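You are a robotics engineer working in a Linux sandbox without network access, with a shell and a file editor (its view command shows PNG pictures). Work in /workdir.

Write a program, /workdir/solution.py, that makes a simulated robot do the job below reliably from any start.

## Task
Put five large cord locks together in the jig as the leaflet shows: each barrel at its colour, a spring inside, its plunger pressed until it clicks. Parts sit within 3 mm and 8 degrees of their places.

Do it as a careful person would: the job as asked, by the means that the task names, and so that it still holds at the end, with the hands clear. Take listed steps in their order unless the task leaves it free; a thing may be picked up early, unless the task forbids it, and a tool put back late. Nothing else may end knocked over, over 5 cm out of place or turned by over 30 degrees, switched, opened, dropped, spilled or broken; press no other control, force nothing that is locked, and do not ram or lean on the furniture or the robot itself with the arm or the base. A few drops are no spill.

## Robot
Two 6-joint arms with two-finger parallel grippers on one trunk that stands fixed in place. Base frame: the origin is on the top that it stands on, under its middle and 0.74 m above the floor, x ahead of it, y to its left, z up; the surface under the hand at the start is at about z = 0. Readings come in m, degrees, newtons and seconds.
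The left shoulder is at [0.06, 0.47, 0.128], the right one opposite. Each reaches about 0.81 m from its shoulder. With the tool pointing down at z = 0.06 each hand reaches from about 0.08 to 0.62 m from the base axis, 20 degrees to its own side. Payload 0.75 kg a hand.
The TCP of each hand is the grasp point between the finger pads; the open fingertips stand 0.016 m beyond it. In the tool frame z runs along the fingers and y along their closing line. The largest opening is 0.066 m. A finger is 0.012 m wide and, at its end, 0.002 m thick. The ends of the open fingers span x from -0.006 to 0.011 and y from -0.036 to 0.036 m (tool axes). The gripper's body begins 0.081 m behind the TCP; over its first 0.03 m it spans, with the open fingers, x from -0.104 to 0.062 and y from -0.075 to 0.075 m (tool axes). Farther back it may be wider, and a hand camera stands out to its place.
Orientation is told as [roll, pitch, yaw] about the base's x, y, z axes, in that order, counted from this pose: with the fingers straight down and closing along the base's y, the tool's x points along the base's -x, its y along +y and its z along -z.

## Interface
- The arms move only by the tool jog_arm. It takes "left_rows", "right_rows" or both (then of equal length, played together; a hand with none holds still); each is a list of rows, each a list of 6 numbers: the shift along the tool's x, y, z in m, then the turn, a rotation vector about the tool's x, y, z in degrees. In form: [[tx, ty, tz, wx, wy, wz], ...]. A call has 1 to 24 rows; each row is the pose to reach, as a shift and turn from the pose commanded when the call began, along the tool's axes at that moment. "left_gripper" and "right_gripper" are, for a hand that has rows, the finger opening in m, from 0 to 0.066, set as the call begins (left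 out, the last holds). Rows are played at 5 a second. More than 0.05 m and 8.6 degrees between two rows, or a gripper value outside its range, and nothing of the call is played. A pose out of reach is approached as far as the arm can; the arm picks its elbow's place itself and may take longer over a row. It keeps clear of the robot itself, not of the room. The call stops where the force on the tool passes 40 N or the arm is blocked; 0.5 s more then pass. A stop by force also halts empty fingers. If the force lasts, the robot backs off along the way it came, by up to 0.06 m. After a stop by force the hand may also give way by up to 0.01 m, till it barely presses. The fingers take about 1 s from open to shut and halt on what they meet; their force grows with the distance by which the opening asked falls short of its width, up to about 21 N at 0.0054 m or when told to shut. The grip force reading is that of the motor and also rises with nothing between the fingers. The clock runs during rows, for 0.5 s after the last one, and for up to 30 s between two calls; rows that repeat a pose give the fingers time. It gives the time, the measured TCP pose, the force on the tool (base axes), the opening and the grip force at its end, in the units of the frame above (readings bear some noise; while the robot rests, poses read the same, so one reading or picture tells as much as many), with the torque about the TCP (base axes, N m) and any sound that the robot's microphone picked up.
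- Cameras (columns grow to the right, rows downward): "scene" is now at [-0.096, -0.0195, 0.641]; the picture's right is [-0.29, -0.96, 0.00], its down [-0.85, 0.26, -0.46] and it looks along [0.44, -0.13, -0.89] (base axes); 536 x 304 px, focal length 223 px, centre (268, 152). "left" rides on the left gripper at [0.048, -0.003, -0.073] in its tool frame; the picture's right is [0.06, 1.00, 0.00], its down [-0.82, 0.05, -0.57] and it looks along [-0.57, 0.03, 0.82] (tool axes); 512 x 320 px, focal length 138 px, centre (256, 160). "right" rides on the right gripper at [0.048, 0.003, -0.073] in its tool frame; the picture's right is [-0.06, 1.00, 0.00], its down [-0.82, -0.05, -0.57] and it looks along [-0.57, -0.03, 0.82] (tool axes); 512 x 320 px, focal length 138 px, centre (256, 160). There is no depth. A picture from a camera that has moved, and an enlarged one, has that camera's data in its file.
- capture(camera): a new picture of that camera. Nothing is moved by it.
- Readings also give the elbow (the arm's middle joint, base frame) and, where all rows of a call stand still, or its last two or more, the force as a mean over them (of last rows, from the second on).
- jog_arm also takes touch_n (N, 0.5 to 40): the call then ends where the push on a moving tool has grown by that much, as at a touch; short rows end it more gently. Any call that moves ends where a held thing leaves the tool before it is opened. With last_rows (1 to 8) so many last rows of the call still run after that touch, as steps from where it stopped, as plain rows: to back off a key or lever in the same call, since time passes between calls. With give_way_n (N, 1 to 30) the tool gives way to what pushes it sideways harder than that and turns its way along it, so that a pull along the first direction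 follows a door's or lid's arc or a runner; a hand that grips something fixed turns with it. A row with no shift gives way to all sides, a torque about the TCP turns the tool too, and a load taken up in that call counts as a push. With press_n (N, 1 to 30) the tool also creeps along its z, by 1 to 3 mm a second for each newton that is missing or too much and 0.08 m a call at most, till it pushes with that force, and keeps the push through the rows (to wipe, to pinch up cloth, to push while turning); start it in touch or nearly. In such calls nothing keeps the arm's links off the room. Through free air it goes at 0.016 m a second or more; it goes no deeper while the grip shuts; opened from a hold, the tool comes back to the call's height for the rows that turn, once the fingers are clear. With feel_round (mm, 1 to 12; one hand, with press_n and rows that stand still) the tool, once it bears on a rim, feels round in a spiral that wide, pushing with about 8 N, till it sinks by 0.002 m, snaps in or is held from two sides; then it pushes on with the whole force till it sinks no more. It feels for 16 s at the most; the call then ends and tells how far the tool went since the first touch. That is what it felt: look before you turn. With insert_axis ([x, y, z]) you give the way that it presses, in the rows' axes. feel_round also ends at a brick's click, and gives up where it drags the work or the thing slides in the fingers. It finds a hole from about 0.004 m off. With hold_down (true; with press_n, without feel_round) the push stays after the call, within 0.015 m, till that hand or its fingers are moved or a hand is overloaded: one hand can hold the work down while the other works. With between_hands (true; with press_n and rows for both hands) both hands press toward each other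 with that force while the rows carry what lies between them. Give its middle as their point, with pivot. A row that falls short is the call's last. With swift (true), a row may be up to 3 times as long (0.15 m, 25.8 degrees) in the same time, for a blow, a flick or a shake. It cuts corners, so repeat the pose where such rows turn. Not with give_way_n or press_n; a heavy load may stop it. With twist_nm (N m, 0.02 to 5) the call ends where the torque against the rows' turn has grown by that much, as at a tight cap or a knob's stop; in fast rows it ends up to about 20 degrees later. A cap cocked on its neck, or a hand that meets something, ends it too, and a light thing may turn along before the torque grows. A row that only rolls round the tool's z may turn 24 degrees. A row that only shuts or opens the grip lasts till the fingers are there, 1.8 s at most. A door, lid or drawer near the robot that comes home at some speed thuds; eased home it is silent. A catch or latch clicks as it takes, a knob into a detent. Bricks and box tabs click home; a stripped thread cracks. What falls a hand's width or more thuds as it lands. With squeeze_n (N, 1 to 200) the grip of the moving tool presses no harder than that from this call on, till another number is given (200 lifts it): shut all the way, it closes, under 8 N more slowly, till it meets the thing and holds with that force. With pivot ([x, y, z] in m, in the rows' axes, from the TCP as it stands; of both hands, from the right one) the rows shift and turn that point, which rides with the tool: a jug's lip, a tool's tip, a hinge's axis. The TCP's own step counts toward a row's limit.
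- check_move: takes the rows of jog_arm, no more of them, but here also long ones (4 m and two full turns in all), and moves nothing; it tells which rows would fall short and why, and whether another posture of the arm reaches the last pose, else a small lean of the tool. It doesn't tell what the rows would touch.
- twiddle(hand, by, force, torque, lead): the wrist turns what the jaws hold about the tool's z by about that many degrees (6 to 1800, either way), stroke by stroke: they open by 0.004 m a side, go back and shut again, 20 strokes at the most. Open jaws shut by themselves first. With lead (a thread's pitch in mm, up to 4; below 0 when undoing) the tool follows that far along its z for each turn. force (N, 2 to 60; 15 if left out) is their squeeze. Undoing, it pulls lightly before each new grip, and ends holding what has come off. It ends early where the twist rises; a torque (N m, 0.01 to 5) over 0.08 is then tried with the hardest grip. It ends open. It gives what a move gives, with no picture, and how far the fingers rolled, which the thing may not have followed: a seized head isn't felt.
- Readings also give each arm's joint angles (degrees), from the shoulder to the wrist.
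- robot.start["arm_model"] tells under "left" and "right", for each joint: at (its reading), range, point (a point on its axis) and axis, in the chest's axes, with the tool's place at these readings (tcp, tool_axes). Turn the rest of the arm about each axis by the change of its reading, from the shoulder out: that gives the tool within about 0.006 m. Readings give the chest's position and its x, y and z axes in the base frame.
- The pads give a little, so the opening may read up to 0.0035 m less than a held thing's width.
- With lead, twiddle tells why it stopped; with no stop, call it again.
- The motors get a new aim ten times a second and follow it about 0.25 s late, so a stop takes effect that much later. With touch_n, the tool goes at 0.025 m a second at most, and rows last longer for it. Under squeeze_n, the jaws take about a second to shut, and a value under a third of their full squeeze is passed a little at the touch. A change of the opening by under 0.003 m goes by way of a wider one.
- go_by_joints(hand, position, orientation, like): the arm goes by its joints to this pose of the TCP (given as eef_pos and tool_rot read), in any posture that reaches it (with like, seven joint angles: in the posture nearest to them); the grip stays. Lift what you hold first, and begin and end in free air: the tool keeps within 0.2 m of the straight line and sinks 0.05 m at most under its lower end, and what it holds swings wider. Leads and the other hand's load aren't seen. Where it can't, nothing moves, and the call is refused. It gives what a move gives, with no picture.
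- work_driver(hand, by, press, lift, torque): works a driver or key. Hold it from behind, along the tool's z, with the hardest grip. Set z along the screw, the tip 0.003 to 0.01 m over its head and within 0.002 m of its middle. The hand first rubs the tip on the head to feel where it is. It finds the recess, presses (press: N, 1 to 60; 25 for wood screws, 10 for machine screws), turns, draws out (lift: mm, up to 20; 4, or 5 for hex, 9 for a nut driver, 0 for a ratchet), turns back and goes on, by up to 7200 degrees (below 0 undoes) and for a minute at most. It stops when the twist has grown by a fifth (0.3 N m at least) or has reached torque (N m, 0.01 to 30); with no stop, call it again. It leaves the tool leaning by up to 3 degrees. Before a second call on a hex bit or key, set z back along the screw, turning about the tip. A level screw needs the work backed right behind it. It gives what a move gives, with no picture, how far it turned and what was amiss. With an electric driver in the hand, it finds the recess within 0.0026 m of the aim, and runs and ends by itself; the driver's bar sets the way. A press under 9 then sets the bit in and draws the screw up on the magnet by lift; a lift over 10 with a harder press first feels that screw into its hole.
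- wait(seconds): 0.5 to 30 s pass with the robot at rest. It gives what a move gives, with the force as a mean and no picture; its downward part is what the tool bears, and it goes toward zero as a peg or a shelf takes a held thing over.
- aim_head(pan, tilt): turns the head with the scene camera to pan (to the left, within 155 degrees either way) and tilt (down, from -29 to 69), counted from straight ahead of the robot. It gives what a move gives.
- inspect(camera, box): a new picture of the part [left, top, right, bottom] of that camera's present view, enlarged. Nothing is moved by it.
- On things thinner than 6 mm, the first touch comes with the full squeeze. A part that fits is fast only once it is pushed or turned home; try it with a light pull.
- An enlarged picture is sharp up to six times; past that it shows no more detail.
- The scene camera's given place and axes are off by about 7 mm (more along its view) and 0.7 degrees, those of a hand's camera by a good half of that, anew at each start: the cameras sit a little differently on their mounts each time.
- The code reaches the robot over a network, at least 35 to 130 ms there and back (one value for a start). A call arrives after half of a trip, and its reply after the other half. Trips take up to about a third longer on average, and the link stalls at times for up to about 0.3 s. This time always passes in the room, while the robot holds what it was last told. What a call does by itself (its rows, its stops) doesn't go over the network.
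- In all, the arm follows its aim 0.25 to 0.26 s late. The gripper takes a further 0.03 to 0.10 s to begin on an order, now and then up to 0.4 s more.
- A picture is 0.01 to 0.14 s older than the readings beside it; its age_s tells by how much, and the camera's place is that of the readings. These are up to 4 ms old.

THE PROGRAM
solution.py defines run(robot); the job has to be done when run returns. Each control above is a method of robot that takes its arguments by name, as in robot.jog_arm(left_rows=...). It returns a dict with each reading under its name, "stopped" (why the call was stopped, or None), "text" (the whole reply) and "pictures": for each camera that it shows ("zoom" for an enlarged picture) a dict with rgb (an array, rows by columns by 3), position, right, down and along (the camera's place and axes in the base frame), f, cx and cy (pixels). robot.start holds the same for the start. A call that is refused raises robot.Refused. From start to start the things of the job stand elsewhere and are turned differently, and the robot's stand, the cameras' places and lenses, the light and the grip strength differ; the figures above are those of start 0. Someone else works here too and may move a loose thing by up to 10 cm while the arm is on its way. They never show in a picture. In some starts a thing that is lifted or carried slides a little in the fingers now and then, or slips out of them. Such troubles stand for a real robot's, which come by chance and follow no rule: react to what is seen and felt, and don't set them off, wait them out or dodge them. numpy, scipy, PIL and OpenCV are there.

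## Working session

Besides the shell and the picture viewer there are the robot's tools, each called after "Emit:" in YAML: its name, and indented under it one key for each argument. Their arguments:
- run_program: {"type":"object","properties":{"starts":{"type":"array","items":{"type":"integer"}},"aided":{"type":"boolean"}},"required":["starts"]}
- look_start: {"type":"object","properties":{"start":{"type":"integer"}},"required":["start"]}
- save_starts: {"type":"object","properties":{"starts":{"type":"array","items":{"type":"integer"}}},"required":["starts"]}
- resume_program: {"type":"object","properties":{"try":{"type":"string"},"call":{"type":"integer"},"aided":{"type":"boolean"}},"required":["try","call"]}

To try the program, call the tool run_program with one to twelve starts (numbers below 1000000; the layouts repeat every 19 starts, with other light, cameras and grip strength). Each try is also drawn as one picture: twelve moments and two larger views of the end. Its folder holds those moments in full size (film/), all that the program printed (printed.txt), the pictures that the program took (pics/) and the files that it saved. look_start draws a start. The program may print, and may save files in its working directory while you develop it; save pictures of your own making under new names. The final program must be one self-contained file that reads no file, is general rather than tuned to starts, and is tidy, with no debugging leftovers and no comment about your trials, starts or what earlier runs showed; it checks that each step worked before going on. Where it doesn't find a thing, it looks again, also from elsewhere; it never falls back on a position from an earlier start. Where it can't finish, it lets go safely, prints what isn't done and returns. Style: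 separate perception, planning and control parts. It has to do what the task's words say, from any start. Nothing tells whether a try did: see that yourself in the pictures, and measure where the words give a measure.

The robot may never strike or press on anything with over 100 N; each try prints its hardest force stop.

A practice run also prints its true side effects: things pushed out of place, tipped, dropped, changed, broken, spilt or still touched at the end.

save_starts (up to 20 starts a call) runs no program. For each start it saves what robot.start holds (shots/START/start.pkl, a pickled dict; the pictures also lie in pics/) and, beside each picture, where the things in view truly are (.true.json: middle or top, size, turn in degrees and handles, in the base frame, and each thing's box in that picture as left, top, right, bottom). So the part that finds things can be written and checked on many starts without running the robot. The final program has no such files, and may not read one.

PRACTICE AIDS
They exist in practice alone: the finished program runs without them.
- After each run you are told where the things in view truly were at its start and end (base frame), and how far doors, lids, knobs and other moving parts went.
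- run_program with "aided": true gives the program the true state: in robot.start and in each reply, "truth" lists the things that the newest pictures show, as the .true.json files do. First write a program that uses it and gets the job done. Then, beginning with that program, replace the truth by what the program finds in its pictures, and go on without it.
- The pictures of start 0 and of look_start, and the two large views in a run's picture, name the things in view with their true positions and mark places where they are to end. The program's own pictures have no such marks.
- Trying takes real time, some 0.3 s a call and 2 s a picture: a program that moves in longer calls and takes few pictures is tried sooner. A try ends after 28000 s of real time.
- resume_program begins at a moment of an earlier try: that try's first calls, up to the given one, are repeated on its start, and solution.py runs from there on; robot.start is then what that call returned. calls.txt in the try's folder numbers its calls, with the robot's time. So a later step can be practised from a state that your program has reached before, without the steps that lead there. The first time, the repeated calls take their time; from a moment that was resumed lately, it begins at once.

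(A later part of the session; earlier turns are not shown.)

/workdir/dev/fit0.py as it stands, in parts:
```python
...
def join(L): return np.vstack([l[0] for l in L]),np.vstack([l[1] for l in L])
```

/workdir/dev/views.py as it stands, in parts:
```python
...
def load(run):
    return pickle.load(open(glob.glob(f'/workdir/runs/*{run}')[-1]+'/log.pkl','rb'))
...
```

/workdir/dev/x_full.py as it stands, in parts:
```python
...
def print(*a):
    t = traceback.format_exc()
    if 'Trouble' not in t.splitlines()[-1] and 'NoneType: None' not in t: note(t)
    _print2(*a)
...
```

```bash
cd /workdir; cat src/50_control.py src/60_plan.py
```

```text
# ----------------------------------------------------------------------------------
# Control: an arm with soft joints
# ----------------------------------------------------------------------------------

WIDEST = 0.066


class Link:
    """The robot's controls; a call that is refused counts as a step that did not work."""

    def __init__(self, robot):
        self.robot, self.start = robot, robot.start

    def __getattr__(self, control):
        def call(**arguments):
            try:
                return getattr(self.robot, control)(**arguments)
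            except self.robot.Refused as refusal:
                raise Trouble(f"{control} was refused: {refusal}") from None
        return call


class Arm:
    """Moves a hand to true poses, allowing for the arm's flaws, its sag and its friction."""

    RETREAT = np.array([0.8, -3.0, -1.5, 1.2, 1.4, 1.2]) * DEG
    LIFTING = np.array([0, -1.7, -1.0, 0, 1.0, 0]) * DEG
    FIRM = 12.0

    def __init__(self, robot, side):
        self.robot, self.side = robot, side
        self.chain = Chain(robot.start, side)
        self.rig = Rig(self.chain)
        self.load = self.held = self.origin = None
        self.note(robot.start)
        self.command, self.adrift = self.read, True
        self.lead, self.stretched = np.zeros(6), False
        self.lens = robot.start["pictures"][side]
        self.mount = inverse(self.read) @ camera_pose(self.lens)

    def note(self, reply):
        angles = Rotation.from_euler("xyz", reply[self.side + "_tool_rot"], degrees=True)
        self.read = pose(reply[self.side + "_eef_pos"], angles.as_matrix()) @ DOWN
        self.joints = np.array(reply[self.side + "_joint angles"])[self.chain.used] * DEG
        self.width = reply[self.side + "_grip_width"]
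        self.force = np.array(reply[self.side + "_wrist_force"])
        self.reply, sounds = reply, str(reply.get("heard"))
        if self.load and ("snap" in sounds or "click" in sounds or "pop" in sounds):
            self.load.clicked = "pop" not in sounds

    @property
    def tool(self):
        return self.rig.correction(self.joints) @ self.read

    def holds(self, shape):
        """Whether the fingers stand as far apart as a part of this shape keeps them."""
        return -4.5 * MM < self.width - span_of(shape, inverse(self.held)) < 2 * MM

    def outline(self):
        """Points of the fingers and of what they hold, in the tool's frame."""
        return np.vstack([TIPS, carry(self.held, self.load.shape.corners)]) if self.load else TIPS

    def joints_for(self, target, near=None):
        """The joint readings at which the tool truly has this pose."""
        joints = self.chain.solve(target, near)
        if joints is None:
            raise Trouble(f"the {self.side} arm can't reach that far")
        return joints - self.rig.offsets(joints)

    def aimed(self):
        """The joint angles of the present command."""
        joints = self.chain.solve(self.command, self.joints)
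        return self.joints if joints is None else joints

    def play(self, way, opening=None, **options):
        """Command these joint angles in turn."""
        path = [self.command]
        for T in map(self.chain.forward, way):
            begin = path[-1]
            step = difference(begin, T)
            count = int(max(norm(step[:3]) / 0.045, norm(step[3:]) / (8 * DEG))) + 1
            path += [between(begin, T, (i + 1) / count) for i in range(count)]
        if opening is not None:
            options[self.side + "_gripper"] = opening
        for first in range(1, len(path), 24):
            piece = path[first:first + 24]
            rows = [difference(self.command, T) / (1, 1, 1, DEG, DEG, DEG) for T in piece]
            options[self.side + "_rows"] = np.round(rows, 6).tolist()
            self.note(self.robot.jog_arm(**options))
            self.command = piece[-1]
            if self.reply["stopped"] or "out of reach" in self.reply["text"]:
                self.command, self.adrift = self.read, True
                raise Trouble(self.reply["stopped"] or f"the {self.side} arm fell short")

    def line(self, begin, goal, step=0.04):
        """Joint angles along a straight line, with the wrist turning the way that it can."""
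        a, b = (self.chain.forward(joints)[:3, 3] for joints in (begin, goal))
        count = int(max(norm(b - a) / step, abs(goal - begin).max() / (7.5 * DEG))) + 1
        way = []
        for share in np.arange(1, count) / count:
            joints = begin + share * (goal - begin)
            T = pose(a + share * (b - a), self.chain.forward(joints)[:3, :3])
            straight = self.chain.solve(T, joints)
            way.append(joints if straight is None or abs(straight - joints).max() > 1 else straight)
        return way + [goal]

    def route(self, goal):
        """A line from the present command, bent out where the hand would come near the trunk."""
        begin = self.aimed()
        way = self.line(begin, goal)
        nearest = min(way, key=lambda joints: trunk_gap(self.chain.forward(joints), self.outline()))
        T = self.chain.forward(nearest)
        if nearest is not goal and trunk_gap(T, self.outline()) < 0.045:
            via = self.chain.solve(pose((0.08, 0, 0)) @ T, nearest)
            if via is not None:
                return self.line(begin, via) + self.line(via, goal)
        return way

    def move(self, target):
        way = self.route(self.joints_for(target))
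        self.play(way + way[-1:])

    def prepare(self, target):
        """Get ready to work at another place. Far out, the shoulder rises as the tool sinks."""
        J = self.chain.jacobian(self.joints_for(raised(target, 8 * MM)))[1]
        self.stretched = np.linalg.solve(J, np.eye(6)[2])[1] > 0
        self.lead = self.LIFTING * np.eye(6)[1] * self.stretched

    def land(self, target, run=0.0, **options):
        """Come down so far onto a pose, each joint turning as it will go on to, so that friction repeats."""
        high, goal = (self.joints_for(T) + self.lead for T in (raised(target, run), target))
        J, back = self.chain.jacobian(high)[1], self.RETREAT.copy()
        back[3] *= -np.sign(J[:3, 0] @ J[:3, 3])
        if self.stretched:
            back[1] *= -1
            back[2] += (15 * MM - J[2] @ back) / J[2, 2]
        way = self.route(high + back) + [high + back / 2, high + back / 5]
        self.play(way + self.line(way[-1], goal, 8 * MM) + [goal], **options)

    def learn(self, target, gain):
        tool = self.tool
        gap = np.r_[target[:3, 3] - tool[:3, 3], turn_vector(target[:3, :3] @ tool[:3, :3].T)]
        J = self.chain.jacobian(self.joints + self.rig.offsets(self.joints))[1]
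        self.lead = np.clip(self.lead + gain * np.linalg.solve(J, gap), -6 * DEG, 6 * DEG)

    def miss(self, target, points):
        """How far sideways these points of the tool are from their places at this pose."""
        gaps = carry(self.tool, points) - carry(target, points)
        return max(norm(gaps[:, :2]).max(), abs(gaps[:, 2]).max() / 3)

    def settle(self, target, points, within, run=0.0, tries=8):
        """Land until these points of the tool are that near their places; false if they never are."""
        for attempt in range(tries):
            self.land(target, run)
            miss = self.miss(target, points)
            if miss < within:
                return True
            self.learn(target, 1.0 if miss > 2.5 * MM and attempt < 2 else 0.6)
        return False

    def glide(self, target, lead=None, step=4 * MM):
        """Go slowly on to a near pose; the command keeps its present lead unless one is given."""
        begin = self.aimed()
        goal = self.joints_for(target, begin) + (begin - self.joints if lead is None else lead)
        self.play(self.line(begin, goal, step) + [goal])

    def excess(self, target):
        return self.tool[2, 3] - target[2, 3]

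    def sink(self, target, way=UP):
        """Come down a way to a pose's height by halves: a joint that sticks makes the tool overshoot."""
        for _ in range(5):
            excess = self.excess(target)
            if excess < 0.7 * MM or self.force[2] > self.FIRM:
                break
            left = excess / 2 if excess > 6 * MM else 0
            self.glide(pose(way / way[2] * (left - excess)) @ self.tool)
            if self.excess(target) > left + 0.7 * (excess - left) > 2 * MM:
                break

    def push(self, target):
        """Bear down by one more small step, straight toward a pose."""
        self.glide(raised(target, self.excess(target) - 3 * MM))

    def ease(self):
        """Stop bearing down."""
        if self.force[2] > self.FIRM / 2:
            self.glide(self.tool, self.lead)

    def wiggle(self, radius):
        """Circle about the present command, so that a part on a chamfer can slip in."""
        middle = self.aimed()
        circle = [pose((radius * np.cos(t), radius * np.sin(t), 0)) for t in np.arange(14) * np.pi / 6]
        self.play([self.chain.solve(T @ self.command, middle) for T in circle] + [middle] * 2)

    def lift(self, target):
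        """Go up to a pose: straight, or else drawing back toward the shoulder."""
        inward = np.r_[unit(self.chain.shoulder[:2] - target[:2, 3]), 0]
        poses = [pose(inward * back) @ target for back in np.arange(0, 0.1, 0.01)]
        poses = (T for T in poses if self.chain.room(self.chain.solve(T))[2] > 8 * DEG)
        self.glide(next(poses, target), self.LIFTING, 12 * MM)
        if self.adrift:
            self.anchor()

    def grip(self, opening, **options):
        self.play([self.aimed()] * 6, opening, **options)

    def anchor(self):
        """Make the robot's command and the one kept here the same again."""
        angles = Rotation.from_matrix((self.command @ DOWN)[:3, :3]).as_euler("xyz", degrees=True)
        self.note(self.robot.go_by_joints(
            hand=self.side, position=self.command[:3, 3].tolist(), orientation=angles.tolist(),
            like=list(self.reply[self.side + "_joint angles"])))
        self.adrift = False


# ----------------------------------------------------------------------------------
# Planning: which hand takes a part, and how
# ----------------------------------------------------------------------------------

class Handling(NamedTuple):
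    """In millimetres: how deep the fingers take a part, and heights of its foot in the jig."""
    depth: float
    clear: float
    mouth: float
    home: float
    within: float


HANDLING = {
    PLATE: Handling(depth=11, clear=PIN_TOP, mouth=PIN_TOP, home=BASE_TOP, within=1.4),
    BARREL: Handling(depth=12, clear=RIM, mouth=BASE_TOP + PLATE_TOP, home=BASE_TOP, within=0.9),
    SPRING: Handling(depth=7, clear=RIM, mouth=RIM, home=RIM - 6, within=1.0),
    PLUNGER: Handling(depth=11, clear=RIM + 18, mouth=RIM, home=RIM - 14, within=0.9),
}
CRUISE = 0.09
# Sections of a finger: z, its thickness, and its two edges in x.
FINGER = ((16, 2.4, -2, 8), (10, 5, -4, 9), (4, 7.5, -6, 10), (-6, 12, -10, 12.5), (-18, 17, -14, 15),
          (-32, 23, -20, 18), (-45, 40, -24, 22))


class Plan(NamedTuple):
    cost: float
    arm: Arm
    start: np.ndarray
    grip: np.ndarray
    spot: np.ndarray = None


def opening_for(shape, grip):
    return span_of(shape, grip) + 13 * MM


def hand_points(opening):
    """Points on the open fingers and on the front of the gripper's body."""
    finger = [(x, y, z) for z, thick, back, front in FINGER
              for x in (back, (back + front) / 2, front) for y in (0, thick)]
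    finger, front = np.array(finger) * MM + (0, opening / 2, 0), BODY[::2]
    return np.concatenate([finger, finger * (1, -1, 1), *(front + front[:, None]) / 2])


def grip_on(shape, yaw, lean):
    """A pose of the tool in a part's frame, turned about the part's z and about the closing line."""
    height = shape.size[2] - HANDLING[shape].depth * MM + TIPS[0, 2] - PAD[2]
    return flat(0, 0, height, yaw * DEG) @ DOWN @ pose(-PAD) @ swung(lean)


def grips_for(shape):
    """The grips with which a part can go into the jig: across its narrow way."""
    return [grip_on(shape, yaw, lean) for yaw in (0, 180) for lean in fan(30, 10)]


def crosswise_grips(shape, leans):
    """Grips along a part's long way, a little shallower. With a steep one it can be stood up."""
    places = [(x * MM, ROW * MM, 0) for x in (-18, 18)] if shape is PLATE else [(0, 0, 0)]
    return [pose(place) @ grip_on(shape, side * 90, side * lean) @ pose(-2 * MM * UP)
            for place in places for side in (-1, 1) for lean in leans]


def entered(arm):
    """The height of a held part's foot once it is in its place; a spring goes as deep as the fingers let it."""
    if arm.load.shape is SPRING:
        return RIM + 1.5 - carry(inverse(arm.held), TIPS * (1, 0, 1))[:, 2].min() / MM
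    return HANDLING[arm.load.shape].mouth - 7.5


def aloft(tool, points=TIPS):
    """The pose above this one at which these points of the tool clear everything."""
    return raised(tool, max(CRUISE - carry(tool, points)[:, 2].min(), 0))


def footprint(shape):
    """Points that cover the table under a shape."""
    a, b = (np.linspace(-half, half, int(half / 0.006) + 2) for half in shape.lumps[0].max(0)[:2])
    return np.array([(x, y, 0) for x in a for y in b])


def gap_to(points, things):
    """How near the points come to the boxes round these things' lumps."""
    gap = np.inf
    for thing in things:
        if norm(points - thing.pose[:3, 3]).min() < norm(thing.shape.corners).max() + 0.06:
            local = carry(inverse(thing.pose), points)
            for lump in thing.shape.lumps:
                beyond = np.maximum(lump.min(0) - local, local - lump.max(0))
                gap = min(gap, norm(np.maximum(beyond, 0)).min())
    return gap


def shortfall(value, enough, unit_step):
    return (max(enough - value, 0) / unit_step) ** 2


class Planner:
    """Weighs the ways to bring a part to its place."""

    RELAY, LYING = 4.0, 10.0
    STEEP = (38, 45, 52)

    def __init__(self, arms, bench):
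        self.arms, self.bench = arms, bench

    def posture_cost(self, arm, tool):
        if norm(tool[:2, 3] - arm.chain.shoulder[:2]) > 0.72:
            return np.inf
        joints = arm.chain.solve(tool)
        room = arm.chain.room(joints) / DEG
        if room.min() < 12:
            return np.inf
        body, points = carry(tool, BODY), arm.chain.walk(joints)[1]
        leaflet = (self.bench.room_ahead(body) + body[:, 2] * np.tan(20 * DEG)).min()
        forearm = norm(np.linspace(points[2, :2], points[4, :2], 12)).min()
        trunk = min(trunk_gap(tool), trunk_gap(arm.chain.forward(joints - arm.rig.offsets(joints))))
        return (shortfall(room[2], 56, 12) + shortfall(joints[4] / DEG, 30, 10)
                + shortfall(leaflet, 0.02, 0.008) + shortfall(forearm, 0.1, 0.015)
                + shortfall(trunk, 0.07, 0.015) + shortfall(trunk, 0.045, 0.003))

    def cost(self, arm, thing, place, grip, crowded=True):
        """How awkward it is to hold a part at a place with this grip."""
        tool, shape = place @ grip, thing.shape
        lean = tilt_of(tool @ DOWN) / (30 * DEG)
        high = aloft(tool, np.vstack([TIPS, carry(inverse(grip), shape.corners)]))
        cost = self.posture_cost(arm, high) / 2 if lean < 1.8 else np.inf
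        if cost == np.inf:
            return cost
        others = [other for other in self.bench.standing() if other is not thing and crowded]
        gap = gap_to(carry(tool, hand_points(opening_for(shape, grip))), others)
        return (cost + self.posture_cost(arm, tool) / 2 + lean ** 2 + shortfall(gap, 0.006, 0.002)
                + shortfall(carry(tool, BODY)[:, 2].min(), 0.014, 0.005))

    def seat_of(self, thing):
        height = HANDLING[thing.shape].home * MM
        return levelled(self.bench.jig.pose) @ pose((*thing.seat[:2], height))

    def free_spots(self, thing):
        """Clear places on the table that both hands reach well: the best poses, with their costs.

        A part that can't be stood up from where it lies may be laid down there again.
        """
        taken = [carry(other.pose, footprint(other.shape))[:, :2]
                 for other in self.bench.standing() if other is not thing]
        obstacles = KDTree(np.concatenate(taken + [self.bench.clutter]))
        spots, points = [], footprint(thing.shape)
        for x, y in itertools.product(np.arange(0.12, 0.4, 0.02), np.arange(-0.2, 0.21, 0.02)):
            reach = max(norm(arm.chain.shoulder[:2] - (x, y)) for arm in self.arms)
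            cost = shortfall(0.48, reach, 0.04) + shortfall(np.hypot(x, y), 0.17, 0.03)
            for spot in turned(flat(x, y), range(0, 360, 30)):
                gap = obstacles.query(carry(spot, points)[:, :2])[0].min()
                spots.append((cost + shortfall(gap, 0.035, 0.012) + shortfall(gap, 0.015, 0.002), spot))
        spots = sorted(spots, key=cost_of)[:36]
        return spots + [(cost + self.LYING, spot @ lying(thing.shape))
                        for cost, spot in spots if thing.shape is not PLATE]

    def puts(self, thing):
        """Each hand with each grip, and how awkward it is at the part's place in the jig."""
        return [Plan(self.cost(arm, thing, self.seat_of(thing), grip, False), arm, None, grip)
                for arm in self.arms for grip in grips_for(thing.shape)]

    def take(self, arm, thing, grip):
        """The easiest way to pick a part up with this hand and grip, unlike those that have failed."""
        def cost(start):
            again = sum(hand is arm and (abs(difference(tool, start @ grip)) < spread(15, 15)).all()
                        for hand, tool in thing.misses)
            return self.cost(arm, thing, start, grip) + self.RELAY * again ** 2
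        return min((Plan(cost(start), arm, start, grip) for start in twins(thing.shape, thing.pose)),
                   key=cost_of)

    def plan(self, thing):
        """The easiest way: straight into the jig, or first to a spot for another grip."""
        puts = self.puts(thing)
        takes = [self.take(put.arm, thing, put.grip) for put in puts]
        plans = [take._replace(cost=take.cost + put.cost if stands(thing.pose) else np.inf)
                 for take, put in zip(takes, puts)]
        if min(map(cost_of, plans)) > self.RELAY:
            plans += self.relays(thing, takes, puts)
        best = min(plans, key=cost_of)
        if best.cost == np.inf:
            raise Trouble(f"no hand can bring the {thing} to its place")
        return best

    def relays(self, thing, takes, puts):
        """Ways to bring a part to a free spot, weighed with what remains to do from there."""
        shape, fallen = thing.shape, tilt_of(thing.pose) > 60 * DEG
        crosswise = crosswise_grips(shape, (*self.STEEP, 90) if fallen else fan(20, 10))
        takes = takes + [self.take(arm, thing, grip) for arm in self.arms for grip in crosswise]
        takes, puts = sorted(takes, key=cost_of)[:16 if fallen else 4], sorted(puts, key=cost_of)[:3]
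        lifts = [Plan(0, arm, None, grip) for arm in self.arms for grip in crosswise_grips(shape, self.STEEP[::2])]
        plans = []
        for cost, spot in self.free_spots(thing):
            if fallen or stands(spot):
                cost += self.RELAY + min(step.cost + self.cost(step.arm, thing, spot, step.grip)
                                         for step in (puts if stands(spot) else lifts))
                plans += [take._replace(cost=cost + take.cost + self.cost(take.arm, thing, spot, take.grip),
                                        spot=spot) for take in takes if take.cost < np.inf]
        return plans

    def resting_place(self, arm):
        """Where a hand can best stand the part that it holds."""
        spots = self.free_spots(arm.load) + [(1.0, arm.origin)] * (arm.origin is not None)
        return min(((cost + self.cost(arm, arm.load, spot, inverse(arm.held)), spot)
                    for cost, spot in spots), key=cost_of)[1]

    def viewpoint(self, arm, thing, yaw, lean, roll):
        """A pose from which a hand's camera sees a thing, slanting as much as the reach asks."""
        point = thing.pose[:3, 3] + (0, 0, 0.015)
        outward = point[:2] - arm.chain.shoulder[:2]
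        heading = turn((0, 0, np.arctan2(outward[1], outward[0])))
        for slant in np.arange(0, 61, 10) * DEG:
            R = heading @ turn((0, -slant, 0)) @ turn((0, 0, yaw * DEG)) @ DOWN[:3, :3]
            R = R @ turn((0, lean * DEG, 0)) @ turn((roll * DEG, 0, 0))
            tool = pose(point - R @ (0.02, 0, 0.1 / max(-R[2, 2], 0.45)), R)
            if self.posture_cost(arm, tool) < 2:
                return tool
        return None

    def overhead(self, arm, point):
        """A pose, turned little from the present one, whose camera looks straight down on a point."""
        poses = []
        for yaw, lean in itertools.product((0, -45, 45, -90, 90, 180), range(-30, 31, 10)):
            tool = flat(0, 0, 0, yaw_of(arm.tool @ DOWN) + yaw * DEG) @ DOWN @ swung(lean)
            camera = tool @ arm.mount
            if -camera[2, 2] > np.cos(37 * DEG):
                tool = aloft(pose(np.r_[point[:2] - camera[:2, 3], 0]) @ tool)
                poses.append((self.posture_cost(arm, tool) + abs(yaw) / 90 + abs(lean) / 60, tool))
        return min(poses, key=cost_of)[1]


def cost_of(plan):
    return plan[0]
```

```bash
cd /workdir; cat src/70_job.py
```

```text
# ----------------------------------------------------------------------------------
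# Planning: the steps of the job and their checks
# ----------------------------------------------------------------------------------

HARDEST_PUSH = 25.0
MOST_TRIES = 10
HEAD_VIEWS = ((0, 60), (20, 55), (-20, 55), (0, 68))
# The hands' first looks: yaw, lean and roll, and how far off and how tilted things may then seem.
HAND_VIEWS = ((0, 0, 0), (-50, -15, 0), (50, 0, 15), (-100, -20, -10), (100, 12, 0), (0, -25, -15))
DOUBTS = ((0.04, 5), (0.025, 3), (0.014, 2))


class Job:
    def __init__(self, robot):
        self.robot = Link(robot)
        self.arms = [Arm(self.robot, side) for side in ("left", "right")]
        self.bench = Bench(self.robot, self.arms)
        self.planner = Planner(self.arms, self.bench)
        self.out, self.upset = list(self.arms), True

    # Getting about

    def rise(self, arm):
        arm.lift(aloft(arm.tool, arm.outline()))

    def travel(self, arm, target, **options):
        """Bring a hand over a pose, with the other hand out of the way."""
        self.park(but=arm)
        self.out, above = [arm], aloft(target, arm.outline())
        arm.prepare(target)
        arm.land(above, **options)
        arm.learn(above, 1.0)

    def park(self, but=None):
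        for arm in [arm for arm in self.out if arm is not but]:
            x, y = arm.chain.shoulder[:2]
            arm.move(flat(x + 0.15, y, 0.25) @ DOWN)
            arm.anchor()
            self.out.remove(arm)

    # Looking round

    def survey(self):
        self.park()
        for angles in HEAD_VIEWS:
            try:
                return self.bench.survey(self.bench.scene(*angles))
            except Trouble as trouble:
                print(f"Looking again: {trouble}.")
        raise Trouble("the jig and its plate can't be found")

    def seek(self, thing):
        """Look for a part from elsewhere: from above with each hand, and then to both sides."""
        thing.pose = None
        for arm, lean in itertools.product(self.arms, (20, -5)):
            aside = 0.15 * np.sign(arm.chain.shoulder[1])
            tool = pose(self.bench.jig.pose[:3, 3] + (0.03, aside, 0.25)) @ DOWN @ swung(lean)
            if thing.pose is None and self.planner.posture_cost(arm, tool) < 4:
                self.travel(arm, tool, opening=WIDEST)
                self.bench.seek(self.bench.overview(arm))
        for pan in (35, -35):
            if thing.pose is None:
                self.park()
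                self.bench.seek(self.bench.scene(pan, 55))
        if thing.pose is None:
            raise Trouble(f"the {thing} isn't in sight")

    def calibrate(self, arm):
        """Look at the base and the plate from several sides."""
        bench, seen = self.bench, 0
        for index, angles in enumerate(HAND_VIEWS):
            with self.attempt():
                self.recover()
                for thing in [bench.plate] * (seen > 1 and index != 4) + [bench.jig]:
                    tool = self.planner.viewpoint(arm, thing, *angles)
                    if tool is not None:
                        self.travel(arm, tool)
                        if seen == 0:
                            bench.see_fingers(arm)
                        bench.see_block(arm, thing, *DOUBTS[min(seen, 2)])
                        bench.refresh()
                        seen += 1
                        break
        if seen < 2:
            raise Trouble(f"the {arm.side} hand can't get a good look at the jig")

    # Handling a part

    def reach_for(self, thing):
        """Choose a grip and bring that hand over the part; choose anew if it is turned otherwise."""
        for _ in range(3):
            self.bench.refresh()
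            plan = self.planner.plan(thing)
            thing.pose = plan.start
            thing.misses.append((plan.arm, plan.start @ plan.grip))
            if thing.shape is PLATE and plan.spot is None:
                self.view_pins(plan.arm, plan.grip)
            self.travel(plan.arm, thing.pose @ plan.grip, opening=opening_for(thing.shape, plan.grip))
            self.bench.see_loose(plan.arm, thing, afresh=True)
            turns = [(norm(difference(plan.start, T)[3:]), T) for T in twins(thing.shape, thing.pose)]
            angle, twin = min(turns, key=cost_of)
            if angle < 20 * DEG and stands(twin) == stands(plan.start):
                thing.pose = twin
                return plan
        raise Trouble(f"it isn't clear how the {thing} is turned")

    def grasp(self, arm, thing, grip):
        """Come to rest just over a part, measure it once more, go down and shut the fingers."""
        shape = thing.shape
        way = thing.pose[:3, 2] if shape is PLATE else UP
        depth = (carry(thing.pose, shape.corners) @ way).max() - (carry(thing.pose @ grip, TIPS) @ way).min()
        hover = pose(way * (depth + 6 * MM))
        for _ in range(3):
            arm.settle(hover @ thing.pose @ grip, TIPS, 1.0 * MM, tries=5)
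            if not thing.in_jig:
                self.bench.see_loose(arm, thing, afresh=False)
            if arm.miss(hover @ thing.pose @ grip, TIPS) < 1.5 * MM:
                break
        else:
            raise Trouble(f"the hand doesn't come to rest over the {thing}")
        arm.sink(thing.pose @ grip, way)
        arm.held = inverse(arm.tool) @ thing.pose
        arm.grip(0.0)
        if not arm.holds(shape):
            arm.grip(opening_for(shape, grip))
            raise Trouble(f"the fingers missed the {thing}")
        arm.load, arm.origin, thing.pose = thing, levelled(thing.pose) if stands(thing.pose) else None, None

    def take_up(self, arm):
        self.bench.record(arm.load, False)
        arm.load.renew()
        arm.load.misses.clear()
        self.rise(arm)
        self.bench.see_load(arm)

    def let_go(self, arm):
        """Open the fingers and lift the hand; gives where the part was left."""
        arm.ease()
        place, opening = arm.tool @ arm.held, opening_for(arm.load.shape, inverse(arm.held))
        for _ in range(3):
            arm.grip(opening)
            if arm.width > opening - 4 * MM:
                break
            arm.glide(raised(arm.tool, 6 * MM))
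        arm.load = None
        self.rise(arm)
        return place

    def set_down(self, arm, spot):
        thing = arm.load
        self.travel(arm, spot @ inverse(arm.held))
        with contextlib.suppress(Trouble):
            self.bench.see_load(arm)
        arm.settle(raised(spot, 8 * MM) @ inverse(arm.held), TIPS, 2 * MM, tries=3)
        arm.sink(raised(spot, -2 * MM) @ inverse(arm.held))
        thing.pose = settled(self.let_go(arm))

    def unload(self, arm):
        """Lift a hand clear. What it holds stays in the jig if it is in, or else goes on a free spot.

        A small part that has slipped out over its place is looked for there first.
        """
        arm.note(self.robot.wait(seconds=1))
        thing = arm.load
        lost = thing and arm.width < span_of(thing.shape, inverse(arm.held)) / 2
        if lost and thing.shape is not PLATE:
            off = (arm.tool @ arm.held)[:2, 3] - carry(self.bench.jig.pose, thing.seat)[:2]
            self.bench.record(thing, norm(off) < 0.025)
        if lost or thing and thing.in_jig:
            self.let_go(arm)
        else:
            self.rise(arm)
        if arm.load:
            self.set_down(arm, self.planner.resting_place(arm))

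    # Putting a part into the jig

    def over_seat(self, arm, height, aside=0.0):
        """The tool's pose that has the held part's foot over its place, so many millimetres high."""
        x, y, _ = arm.load.seat
        return self.bench.jig.pose @ pose((x, y + aside, height * MM)) @ inverse(arm.held)

    def view_pins(self, arm, grip):
        """Measure the base from where the hand will hold the plate, which then hides it."""
        tool = aloft(self.planner.seat_of(self.bench.plate) @ grip)
        poses = [tool @ pose((shift, 0, 0)) for shift in (0.045, 0.02)]
        self.travel(arm, next((T for T in poses if self.planner.posture_cost(arm, T) < 4), tool),
                    opening=WIDEST)
        self.bench.jig.renew()
        self.bench.see_block(arm, self.bench.jig, 12 * MM, 0.7)

    def approach(self, arm):
        """Carry a part over its place, and find the jig from there."""
        thing, bench = arm.load, self.bench
        mouth = HANDLING[thing.shape].mouth
        if thing.shape is PLATE:
            sides = [aloft(self.over_seat(arm, mouth, aside), arm.outline()) for aside in (-0.05, 0.05)]
            self.travel(arm, min(sides, key=lambda T: self.planner.posture_cost(arm, T)))
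            bench.see_load(arm)
            bench.confirm_jig(arm)
        self.travel(arm, self.over_seat(arm, mouth))
        bench.see_load(arm)
        if thing.shape is not PLATE:
            bench.jig.renew()
            bench.see_block(arm, bench.jig, 12 * MM, 0.7, bench.surroundings(thing))

    def align(self, arm):
        """Bring the part's foot to rest just over the mouth of its place; false if it stays off."""
        thing, bench = arm.load, self.bench
        way, foot = HANDLING[thing.shape], oblong(*thing.shape.size[:2] * 0.45, 0)
        run = (way.clear - way.mouth) * MM
        arm.land(self.over_seat(arm, way.mouth + 10), run)
        arm.learn(self.over_seat(arm, way.mouth + 10), 1.0)
        for _ in range(4):
            arm.settle(self.over_seat(arm, way.mouth + 4), carry(arm.held, foot), 0.8 * way.within * MM, run)
            bench.see_load(arm)
            if thing.shape is not PLATE:
                bench.see_block(arm, bench.jig, 4 * MM, 0.7, bench.surroundings(thing))
            miss = arm.miss(self.over_seat(arm, way.mouth + 4), carry(arm.held, foot))
            if miss < way.within * MM:
                break
        return miss < 2.5 * way.within * MM

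    def lower(self, arm, height):
        """Lower the part till its foot is at this height, wiggling it if it sticks; false if it stays."""
        target = self.over_seat(arm, height)
        arm.sink(target)
        for radius in (3 * MM, 5 * MM, 4 * MM):
            if arm.excess(target) > 3.5 * MM:
                if arm.force[2] < arm.FIRM:
                    arm.push(target)
                arm.wiggle(radius)
        return arm.excess(target) < 3.5 * MM

    def enter(self, arm):
        """Bring the part's foot into its place; if it lands on an edge, aim again."""
        thing = arm.load
        for _ in range(4):
            if self.align(arm) and self.lower(arm, entered(arm)):
                return self.bench.record(thing, True)
            self.rise(arm)
            self.bench.see_load(arm)
        raise Trouble(f"the {thing} doesn't enter its place")

    def press(self, arm):
        """Push a plunger down in small steps until it has clicked, or the push is as hard as may be."""
        target = self.over_seat(arm, HANDLING[PLUNGER].home)
        arm.sink(raised(target, 2 * MM))
        for _ in range(12):
            clicked = arm.load.clicked
            arm.push(target)
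            if clicked or arm.force[2] > HARDEST_PUSH or arm.excess(target) < -12 * MM:
                break

    def bring_home(self, arm):
        """Push a part that has entered its place down to its seat, and let go of it."""
        shape = arm.load.shape
        if shape is PLUNGER:
            self.press(arm)
        elif shape is not SPRING:
            self.lower(arm, HANDLING[shape].home)
            if arm.force[2] < arm.FIRM / 2:
                arm.push(self.over_seat(arm, HANDLING[shape].home))
        self.let_go(arm)

    def insert(self, arm):
        self.approach(arm)
        self.enter(arm)
        self.bring_home(arm)

    def fetch(self, thing):
        """Take a part from the table into the jig, or to a spot from where that is easier."""
        if thing.shape is not PLATE and (thing.pose is None or thing.tries % 3 == 0):
            self.seek(thing)
        plan = self.reach_for(thing)
        if thing.shape is PLATE and self.bench.plate_on_pins():
            return self.bench.record(thing, True)
        self.grasp(plan.arm, thing, plan.grip)
        self.take_up(plan.arm)
        if plan.spot is None:
            self.insert(plan.arm)
            self.check(plan.arm, thing)
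        else:
            self.set_down(plan.arm, plan.spot)

    # Checking a part in the jig, and putting it right

    def check(self, arm, thing):
        """Look whether a part sits as it should; the hand is over its place."""
        if thing.shape is SPRING:
            self.travel(arm, self.planner.overhead(arm, carry(self.bench.jig.pose, thing.seat)))
            thing.flaw = self.bench.see_spring(arm, thing)
        else:
            proud = self.bench.see_seated(arm, thing) > 4.5 * MM
            thing.flaw = proud or (thing.shape is PLUNGER and not thing.clicked)
        if not thing.flaw:
            thing.done, thing.pose = True, None

    def mend(self, thing):
        """Look at a part in the jig again, and put it right if it isn't."""
        handled = self.bench.mate(thing, BARREL) if thing.shape is SPRING else thing
        _, arm, _, grip, _ = min(self.planner.puts(handled), key=cost_of)
        self.travel(arm, self.planner.seat_of(handled) @ grip, opening=opening_for(handled.shape, grip))
        self.check(arm, thing)
        if thing.done:
            return
        if handled is not thing:
            self.travel(arm, self.planner.seat_of(handled) @ grip)
            self.bench.see_seated(arm, handled)
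        self.grasp(arm, handled, grip)
        if thing.shape is SPRING:
            self.take_up(arm)
            self.tip(arm, thing.flaw)
            self.insert(arm)
        elif thing.tries % 3 == 0 and self.comes_out(arm):
            self.take_up(arm)
            self.set_down(arm, self.planner.resting_place(arm))
            if thing.shape is PLUNGER:
                self.bench.mate(thing, SPRING).done = False
        else:
            self.bring_home(arm)

    def comes_out(self, arm):
        """Whether the held part may be taken out: not the plate, nor a plunger that latches as it moves."""
        if arm.load.shape is PLATE or arm.load.clicked:
            return False
        arm.glide(raised(arm.tool, 5 * MM), arm.LIFTING)
        return not arm.load.clicked

    def tip(self, arm, lean):
        """Tip a barrel against the way that its spring leans, so that this slides into its well."""
        tipped = pose(rotation=turn((0, -lean * 65 * DEG, 0))) @ inverse(arm.held)
        places = turned(flat(0.3, arm.chain.shoulder[1] / 3, 0.18), range(0, 360, 30))
        place = min(places, key=lambda T: sum(self.planner.posture_cost(arm, T @ tool)
                                              for tool in (tipped, inverse(arm.held))))
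        for tool in (inverse(arm.held), tipped, inverse(arm.held)):
            arm.move(place @ tool)

    # The whole job

    @contextlib.contextmanager
    def attempt(self):
        try:
            yield
        except (Trouble, ValueError, cv2.error) as trouble:
            print(f"Again: {trouble}.")
            self.upset = True

    def recover(self):
        """After a step that didn't work: empty the hands and look the table over."""
        if self.upset:
            for arm in self.out:
                self.unload(arm)
            self.survey()
            self.upset = False

    def next_part(self):
        """The first part in the leaflet's order that is still to do and has all that goes under it."""
        for index, part in enumerate(self.bench.parts):
            under = [p for p in self.bench.parts[:index] if p.colour in (None, part.colour)]
            if not part.done and part.tries < MOST_TRIES and all(p.done for p in under):
                return part
        return None

    def assemble(self):
        self.recover()
        for arm in self.arms:
            self.calibrate(arm)
        for thing in iter(self.next_part, None):
            thing.tries += 1
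            with self.attempt():
                self.recover()
                if thing.in_jig:
                    self.mend(thing)
                else:
                    self.fetch(thing)

    def finish(self):
        """Let go of what is held, clear the hands away and tell what isn't done."""
        for _ in range(3):
            with self.attempt():
                for arm in self.out:
                    self.unload(arm)
                self.park()
        undone = [str(part) for part in self.bench.parts if not part.done]
        if len(self.bench.parts) == 1:
            undone.append("the five locks")
        print("Not done: " + ", ".join(undone) + "." if undone else "All five locks are put together.")


def run(robot):
    job = Job(robot)
    try:
        job.assemble()
    except Trouble as trouble:
        print(f"Stopped: {trouble}.")
    finally:
        job.finish()
```

```bash
cd /workdir; cat dev/rec.py dev/x_full.py dev/x_fall.py dev/c_mix.py dev/fall.py dev/show.py dev/sum.py dev/ed.py; ls runs | tail -20
```

```text
# ---- development recorder
import pickle, time, traceback
np.set_printoptions(precision=1, suppress=True, linewidth=200)
class Recorder:
    def __init__(s, robot):
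        s.robot, s.start, s.Refused, s.calls = robot, robot.start, robot.Refused, []
    def __getattr__(s, name):
        def call(**k):
            try: r = getattr(s.robot, name)(**k)
            except s.robot.Refused as e:
                s.calls.append((name, k, ('refused', str(e)))); raise
            q = dict(r); q['pictures'] = {c: {**p, 'rgb': cv2.imencode('.png', np.ascontiguousarray(p['rgb']))[1]} for c, p in r.get('pictures', {}).items()}
            s.calls.append((name, dict(k), q)); return r
        return call
    def save(s):
        pickle.dump((s.start, s.calls), open('log.pkl', 'wb'))
FITS = []
def _overlay(v, shape, T):
    im = ((v.rgb[:, :, ::-1] / 255.) ** 0.8 * 255).astype(np.uint8).copy()
    _, px, _ = v.outline(shape, T)
    for u, k in zip(px, v.shows(px)):
        if abs(u).max() < 1e4: cv2.circle(im, tuple(np.round(u * 8).astype(int)), 4, (0, 255, 0) if k else (0, 0, 255), -1, cv2.LINE_AA, 3)
    return im
_search = search
def search(view, shape, starts, reach, slack, *a, **k):
    f = _search(view, shape, starts, reach, slack, *a, **k)
    if view.joints is not None:
        d = difference(starts[0], f.pose) / spread(1, 1)
        FITS.append(dict(call=len(REC.calls), name=shape.name, q=f.quality, d=d, pose=f.pose, jpg=cv2.imencode('.jpg', _overlay(view, shape, f.pose))[1],
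                         place=view.place.copy(), covered=cv2.imencode('.png', view.covered)[1], starts=starts, reach=reach, slack=slack))
    return f
def _save(s):
    pickle.dump((s.start, s.calls, FITS, NOTES), open('log.pkl', 'wb'))
Recorder.save = _save
NOTES = []
def note(*a): NOTES.append((len(REC.calls), ' '.join(str(x) for x in a)))
_land = Arm.land
def land(self, target, run=0.0, **o):
    _land(self, target, run, **o); d = difference(target, self.tool)
    note('land', self.side[0], (self.tool[:3, 3] - target[:3, 3]) / MM, d[3:] / DEG, 'q', np.round(self.joints / DEG))
Arm.land = land
_glide = Arm.glide
def glide(self, target, *a, **o):
    r = _glide(self, target, *a, **o); d = difference(target, self.tool)
    note('glide', self.side[0], (self.tool[:3, 3] - target[:3, 3]) / MM, d[3:] / DEG, 'F', self.force, 'w', round(self.width / MM, 1)); return r
Arm.glide = glide
_plan = Planner.plan
def plan(self, thing):
    p = _plan(self, thing)
    note('PLAN', thing, p.arm.side, 'cost', round(p.cost, 1), 'lean', round(tilt_of(p.grip @ DOWN) / DEG), 'at', p.start[:2, 3] / MM, '' if p.spot is None else ('spot', p.spot[:2, 3] / MM)); return p
Planner.plan = plan
def record(robot):
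    global REC
    REC = Recorder(robot); return REC
_print = print
def print(*a):
    note('PRINT', *a); _print(' '.join(map(str, a))[:110])
_see_load = Bench.see_load
def see_load(self, arm):
    _see_load(self, arm); h = arm.held
    note('held', carry(h, (0, 0, arm.load.shape.size[2] / 2)) / MM, np.arctan2(h[:2, 2], -h[2, 2]) / DEG)
Bench.see_load = see_load
_wiggle = Arm.wiggle
def wiggle(self, r):
    z = self.tool[:3, 3]; _wiggle(self, r); note('WIGGLE', r, (self.tool[:3, 3] - z) / MM, 'F', self.force)
Arm.wiggle = wiggle
_check = Job.check
def check(self, arm, thing):
    _check(self, arm, thing); note('SEATED', thing, thing.done, thing.flaw, 'clicked' if thing.clicked else '')
Job.check = check
_seated = Bench.see_seated
def see_seated(self, arm, thing):
    g = _seated(self, arm, thing); note('gap', thing, round(g / MM, 1)); return g
Bench.see_seated = see_seated
_print2 = print
def print(*a):
    t = traceback.format_exc()
    if 'Trouble' not in t.splitlines()[-1] and 'NoneType: None' not in t: note(t)
    _print2(*a)
_run = run
def run(robot):
    robot = record(robot)
    try: _run(robot)
    except Exception:
        note(traceback.format_exc()); _print2(traceback.format_exc()[-150:])
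    robot.save()
# test hook: lets the load fall at a random moment of its way, as a slip would
import collections
DROPS = collections.Counter(); STATE = {}
def wanted(arm):
    t = arm.load
    return t is not None and not t.in_jig and abs(arm.held[1, 1]) > 0.7 and DROPS[str(t)] < HOW_MANY(t) and STATE['job'].bench.parts.index(t) in WHICH
_play = Arm.play
def play(self, way, opening=None, **o):
    if opening is None and wanted(self):
        rng = STATE['rng']
        if STATE.get('for') != (self.load, self.load.tries): STATE['for'], STATE['n'] = (self.load, self.load.tries), rng.choice(MOMENTS)
        STATE['n'] -= 1
        if STATE['n'] < 0:
            k = rng.integers(1, len(way)) if len(way) > 1 else 1; DROPS[str(self.load)] += 1
            _play(self, way[:k]); load, self.load = self.load, None
            note('DROP', load, (self.tool @ self.held)[:3, 3] / MM)
            _play(self, (way[k:] + way[-1:] * 4)[:4], min(self.width + 0.012, 0.066)); self.glide(raised(self.tool, 0.025)); self.grip(0.0); self.load = load
            raise Trouble('the held thing left the tool')
    _play(self, way, opening, **o)
Arm.play = play
_init = Job.__init__
def init(self, robot):
    _init(self, robot); STATE['job'] = self; STATE['rng'] = np.random.default_rng(int(abs(robot.start['left_eef_pos'][0]) * 1e4) + SEED)
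Job.__init__ = init
_next = Job.next_part
def next_part(self):
    p = _next(self)
    return p if p is not None and self.bench.parts.index(p) <= LAST else None
Job.next_part = next_part
_survey = Bench.survey
def survey(self, view):
    _survey(self, view)
    for t in self.parts:
        if t.may_have_fallen and not t.in_jig: note('SURVEY', t, None if t.pose is None else (t.pose[:3, 3] / MM, turn_vector(turn((0, 0, -yaw_of(t.pose))) @ t.pose[:3, :3]) / DEG, round(yaw_of(t.pose) / DEG)))
Bench.survey = survey
WHICH, LAST, SEED = (0, 1, 4, 6, 9, 11, 14), 15, 1
MOMENTS = (1,)
def HOW_MANY(t): return 1
# usage: fall.py NNN [starts]: drops, surveys, plans and truth
import sys,pickle,glob,numpy as np
for d in sorted(glob.glob(f'/workdir/runs/{sys.argv[1]}*')):
    if len(sys.argv)>2 and d.split('start')[1] not in sys.argv[2:]: continue
    s,c,F,n=pickle.load(open(d+'/log.pkl','rb')); print(d[-11:]); last=None; k=0
    for call,t in n:
        t=' '.join(t.split()).replace('array','').replace('[ ','[').replace(' ]',']')
        if t.startswith(('DROP','SURVEY','PLAN','PRINT Again','PRINT Look','SEATED','WIGGLE','gap')) or 'Traceback' in t:
            x=''
            if t.startswith('SURVEY'):
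                name=t.split('(')[0].split()[1:]; name='spring' if name[0]=='spring' else None if 'None' in name else ' lock '.join(name) if name[0]!='nest' else 'nest plate'
                tr={str(u['centre']):u for r in c[call-12:call] for u in r[2].get('truth',[]) if name and name in u['name'] and (name!='spring' or 20<u['tilt']<160)}
                x=' TRUE '+str([(u['centre'],u['yaw'],u['tilt']) for u in tr.values()])
            if t[:30]==last and t.startswith('PRINT'): k+=1
            if t.startswith('PRINT'): last=t[:30]
            if k<2: print('  ',call,t[-300:] if 'Traceback' in t else t[:110],x)
# usage: show.py run [from to]   prints the log;  show.py run from to pics -> montage of the fits
import sys,pickle,glob,cv2,numpy as np
sys.path.insert(0,'/workdir/dev'); from mont import mont
np.set_printoptions(precision=1,suppress=True,linewidth=200)
d=sorted(glob.glob(f'/workdir/runs/*{sys.argv[1]}'))[-1]
start,calls,fits,notes=pickle.load(open(d+'/log.pkl','rb'))
a,b=(int(sys.argv[2]),int(sys.argv[3])) if len(sys.argv)>3 else (0,9999)
if len(sys.argv)>4:
    F=[f for f in fits if a<=f['call']<=b and (sys.argv[4]=='pics' or f['name'] in sys.argv[4])]
    s=0.75 if len(F)>9 else 1
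    cv2.imwrite('/workdir/dev/m.png',mont([cv2.resize(cv2.imdecode(f['jpg'],1),None,fx=s,fy=s,interpolation=cv2.INTER_AREA) for f in F],4 if s<1 else 3,[f"{f['call']} {f['name']} {f['q']:.2f}" for f in F]))
else:
    L=[(c,1,t) for c,t in notes]+[(f['call'],0,f"  fit {f['name']} {f['q']:.2f} {f['d']}") for f in fits]
    for c,_,t in sorted(L,key=lambda l:l[:2]):
        if a<=c<=b: print(c,' '.join(t.split()).replace('[ ','[').replace(' ]',']'))
# usage: sum.py NNN  -> one digest per run
import sys,pickle,glob,numpy as np,collections,re
for d in sorted(glob.glob(f'/workdir/runs/{sys.argv[1]}*'),key=lambda d:int(d.split('start')[1].split('_')[0])):
    try: start,calls,fits,notes=pickle.load(open(d+'/log.pkl','rb'))
    except Exception as e: print(d,e); continue
    q=collections.defaultdict(list)
    for f in fits: q[f['name']].append((round(float(f['q']),2),f['call']))
    print(d.split('/')[-1],len(calls),'minq',' '.join(f"{k[:4]}:{min(v)[0]}@{min(v)[1]}" for k,v in q.items()))
    ev=[]
    for c,t in notes:
        if t.startswith('PRINT') or 'Traceback' in t: ev.append(f'{c} {t[-130:] if "Traceback" in t else t[6:90]}')
        if t.startswith('SEATED') and ' True' not in t.replace('False True',''): ev.append(f'{c} {t}')
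        if t.startswith('WIGGLE'): ev.append(f'{c} '+' '.join(t.split()))
        if t.startswith('missing') and len(t)>11: ev.append(t)
        m=re.match(r'PLAN (.*) cost (\S+) lean (\d+)',t)
        if m and float(m[2])>3: ev.append(f'{c} {m[1]} cost {m[2]} lean {m[3]}'+(' relay' if 'spot' in t else ''))
    snd=[(i,r['heard']) for i,(n,k,r) in enumerate(calls,1) if isinstance(r,dict) and 'heard' in r]
    F=max(np.linalg.norm(r[s+'_wrist_force']) for n,k,r in calls if isinstance(r,dict) and 'left_wrist_force' in r for s in('left','right'))
    print('   ',collections.Counter(s for i,s in snd).most_common(),[x for x in snd if x[1]!='snap'],'Fmax',round(F))
    for e in ev: print('   ',e)
def sub(p,a,b,cnt=1):
    p='/workdir/src/'+p; s=open(p).read(); assert a in s,(p,a); open(p,'w').write(s.replace(a,b,cnt))
def between(p,a,b,new):
    p='/workdir/src/'+p; s=open(p).read(); i=s.index(a); j=s.index(b,i) if b else len(s); open(p,'w').write(s[:i]+new+s[j:])
022_start68
023_start0
023_start1
023_start13
023_start8
024_start69
024_start70
024_start71
024_start72
024_start73
024_start74
024_start75
024_start76
025_start0
026_start76
026_start77
026_start78
026_start79
026_start80
026_start81
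```

```bash
cd /workdir; python3 dev/fall.py 026 80 2>&1 | cut -c1-260 | head -90
```

```text
026_start80
   55 PLAN nest plate right cost 0.0 lean 0 at [137.4 -100.6] 
   68 DROP nest plate [184.1 -48.9 111.4] 
   71 PRINT Again: the held thing left the tool. 
   90 SURVEY nest plate (([189.7, -47.2, 14.9]), ([27. , 0.4, -0.1]), -90)  TRUE [([0.187, -0.046, 0.018], -90.0, 29)]
   90 PLAN nest plate right cost 10.6 lean 20 at [189.7 -47.2] ('spot', ([120., -100.])) 
   102 PRINT Again: the fingers missed the nest plate. 
   120 SURVEY nest plate (([188.1, -49.1, 14.]), ([26.4, 0.6, -0.1]), -90)  TRUE [([0.186, -0.048, 0.017], -90.0, 28)]
   120 PLAN nest plate right cost 10.5 lean 20 at [188.1 -49.1] ('spot', ([120., -100.])) 
   130 PRINT Again: the fingers missed the nest plate. 
   149 SURVEY nest plate (([188.4, -49.8, 14.2]), ([26.7, 0.6, -0.2]), -90)  TRUE [([0.186, -0.049, 0.017], -90.0, 28)]
   149 PLAN nest plate right cost 10.6 lean 20 at [188.4 -49.8] ('spot', ([120., -100.])) 
```

```bash
cd /workdir; python3 - <<'E'
import pickle
s,c,F,n=pickle.load(open('runs/026_start80/log.pkl','rb'))
for call,t in n:
    t=' '.join(t.split()).replace('array','').replace('[ ','[').replace(' ]',']')
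    if t.startswith(('DROP','SURVEY','PLAN','PRINT','SEATED','gap')) and call<620: print(call,t[:120])
E
```

```text
55 PLAN nest plate right cost 0.0 lean 0 at [137.4 -100.6]
68 DROP nest plate [184.1 -48.9 111.4]
71 PRINT Again: the held thing left the tool.
90 SURVEY nest plate (([189.7, -47.2, 14.9]), ([27. , 0.4, -0.1]), -90)
90 PLAN nest plate right cost 10.6 lean 20 at [189.7 -47.2] ('spot', ([120., -100.]))
102 PRINT Again: the fingers missed the nest plate.
120 SURVEY nest plate (([188.1, -49.1, 14.]), ([26.4, 0.6, -0.1]), -90)
120 PLAN nest plate right cost 10.5 lean 20 at [188.1 -49.1] ('spot', ([120., -100.]))
130 PRINT Again: the fingers missed the nest plate.
149 SURVEY nest plate (([188.4, -49.8, 14.2]), ([26.7, 0.6, -0.2]), -90)
149 PLAN nest plate right cost 10.6 lean 20 at [188.4 -49.8] ('spot', ([120., -100.]))
159 PRINT Again: the fingers missed the nest plate.
177 SURVEY nest plate (([188.5, -51.3, 13.8]), ([26.9, 0.5, -0.1]), -90)
177 PLAN nest plate right cost 10.7 lean 20 at [188.5 -51.3] ('spot', ([120., -100.]))
187 PRINT Again: the fingers missed the nest plate.
206 SURVEY nest plate (([188.3, -51.5, 14.1]), ([26.4, 0.4, -0.1]), -90)
206 PLAN nest plate left cost 11.9 lean 10 at [188.3 -51.5] ('spot', ([120., -100.]))
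228 PLAN nest plate right cost 0.0 lean 0 at [120.8 -100.6]
265 gap nest plate 0.8
265 SEATED nest plate True False
265 PLAN red barrel left cost 0.0 lean 0 at [231.5 182.9]
282 DROP red barrel [237.4 48.5 114.2]
285 PRINT Again: the held thing left the tool.
306 gap red barrel -4.9
306 SEATED red barrel True False
306 PLAN yellow barrel left cost 0.0 lean 0 at [128.8 65.3]
346 gap yellow barrel -0.0
346 SEATED yellow barrel True False
346 PLAN green barrel left cost 0.2 lean 10 at [197.3 126.]
379 gap green barrel -0.0
379 SEATED green barrel True False
379 PLAN blue barrel left cost 0.6 lean 10 at [311.8 140.8]
390 DROP blue barrel [303.8 122.5 102.9]
393 PRINT Again: the held thing left the tool.
413 SURVEY blue barrel (([305.8, 121.8, 0.]), ([0., 0., 0.]), 9)
413 PLAN blue barrel left cost 0.6 lean 10 at [305.8 121.8]
447 gap blue barrel 0.1
447 SEATED blue barrel True False
447 PLAN white barrel left cost 1.2 lean 20 at [262.2 130.4]
486 gap white barrel -0.2
486 SEATED white barrel True False
486 PLAN spring for the red lock left cost 0.2 lean 0 at [367.5 78.7]
498 DROP spring for the red lock [240.6 27.6 86.9]
501 PRINT Again: the held thing left the tool.
523 SEATED spring for the red lock True 0
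523 PLAN spring for the yellow lock left cost 0.0 lean 0 at [309. 68.4]
550 SEATED spring for the yellow lock True 0
550 PLAN spring for the green lock right cost 0.0 lean 0 at [351.7 -52.3]
586 SEATED spring for the green lock True 0
586 PLAN spring for the blue lock right cost 0.2 lean 10 at [378.2 -103.9]
599 DROP spring for the blue lock [352.5 -102.1 96.7]
602 PRINT Again: the held thing left the tool.
```

```bash
cd /workdir; python3 dev/show.py 026_start80 90 104; python3 - <<'E'
import pickle
s,c,F,n=pickle.load(open('/workdir/runs/026_start80/log.pkl','rb'))
for i in range(97,103): print(i+1,c[i][0],c[i][2].get('right_grip_width'),c[i][2].get('right_gripper_force'))
E
```

```text
90 SURVEY nest plate (array([189.7, -47.2, 14.9]), array([27. , 0.4, -0.1]), -90)
90 PLAN nest plate right cost 10.6 lean 20 at [189.7 -47.2] ('spot', array([120., -100.]))
91 land r [-0.1 -1.8 -4.2] [0.9 -0.1 -0.2] q [77. 22. 84. -8. 72. 81.]
92 fit nest plate 0.71 [0.3 -0. -4. 1.4 -0.4 0.1]
93 land r [-0.6 1.7 2.3] [-0.7 -0.1 0.1] q [79. 25. 90. -10. 62. 85.]
94 land r [-1.5 -0.1 1.] [-0.3 0.1 0.] q [79. 25. 90. -10. 62. 84.]
95 land r [0.6 1.1 0.6] [0.2 0.1 0.1] q [78. 26. 90. -10. 63. 84.]
96 land r [0. -0.3 -0.4] [0. 0. 0.2] q [78. 26. 90. -10. 63. 85.]
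97 fit nest plate 0.63 [0.3 0. 0.1 0.7 0. -0.]
98 glide r [-0.8 0.2 0.7] [-0. 0.1 0.] F [-0.3 0.8 2.4] w 26.2
99 glide r [-0.7 -0.5 -0.8] [0. -0. 0.1] F [-0.5 1.7 3.3] w 26.2
100 glide r [-0.2 0.1 -1.5] [-0. 0.1 -0.1] F [0.2 1.3 2.8] w 26.2
102 PRINT Again: the fingers missed the nest plate.
104 glide r [-0.2 -2.2 -1.1] [0.7 -0. 0.1] F [1. 0.5 -4.5] w 25.8
98 jog_arm 0.0262 0.2
99 jog_arm 0.0262 0.0
100 jog_arm 0.0262 0.2
101 jog_arm 0.0177 33.3
102 jog_arm 0.0258 0.0
103 wait 0.0258 0.0
```

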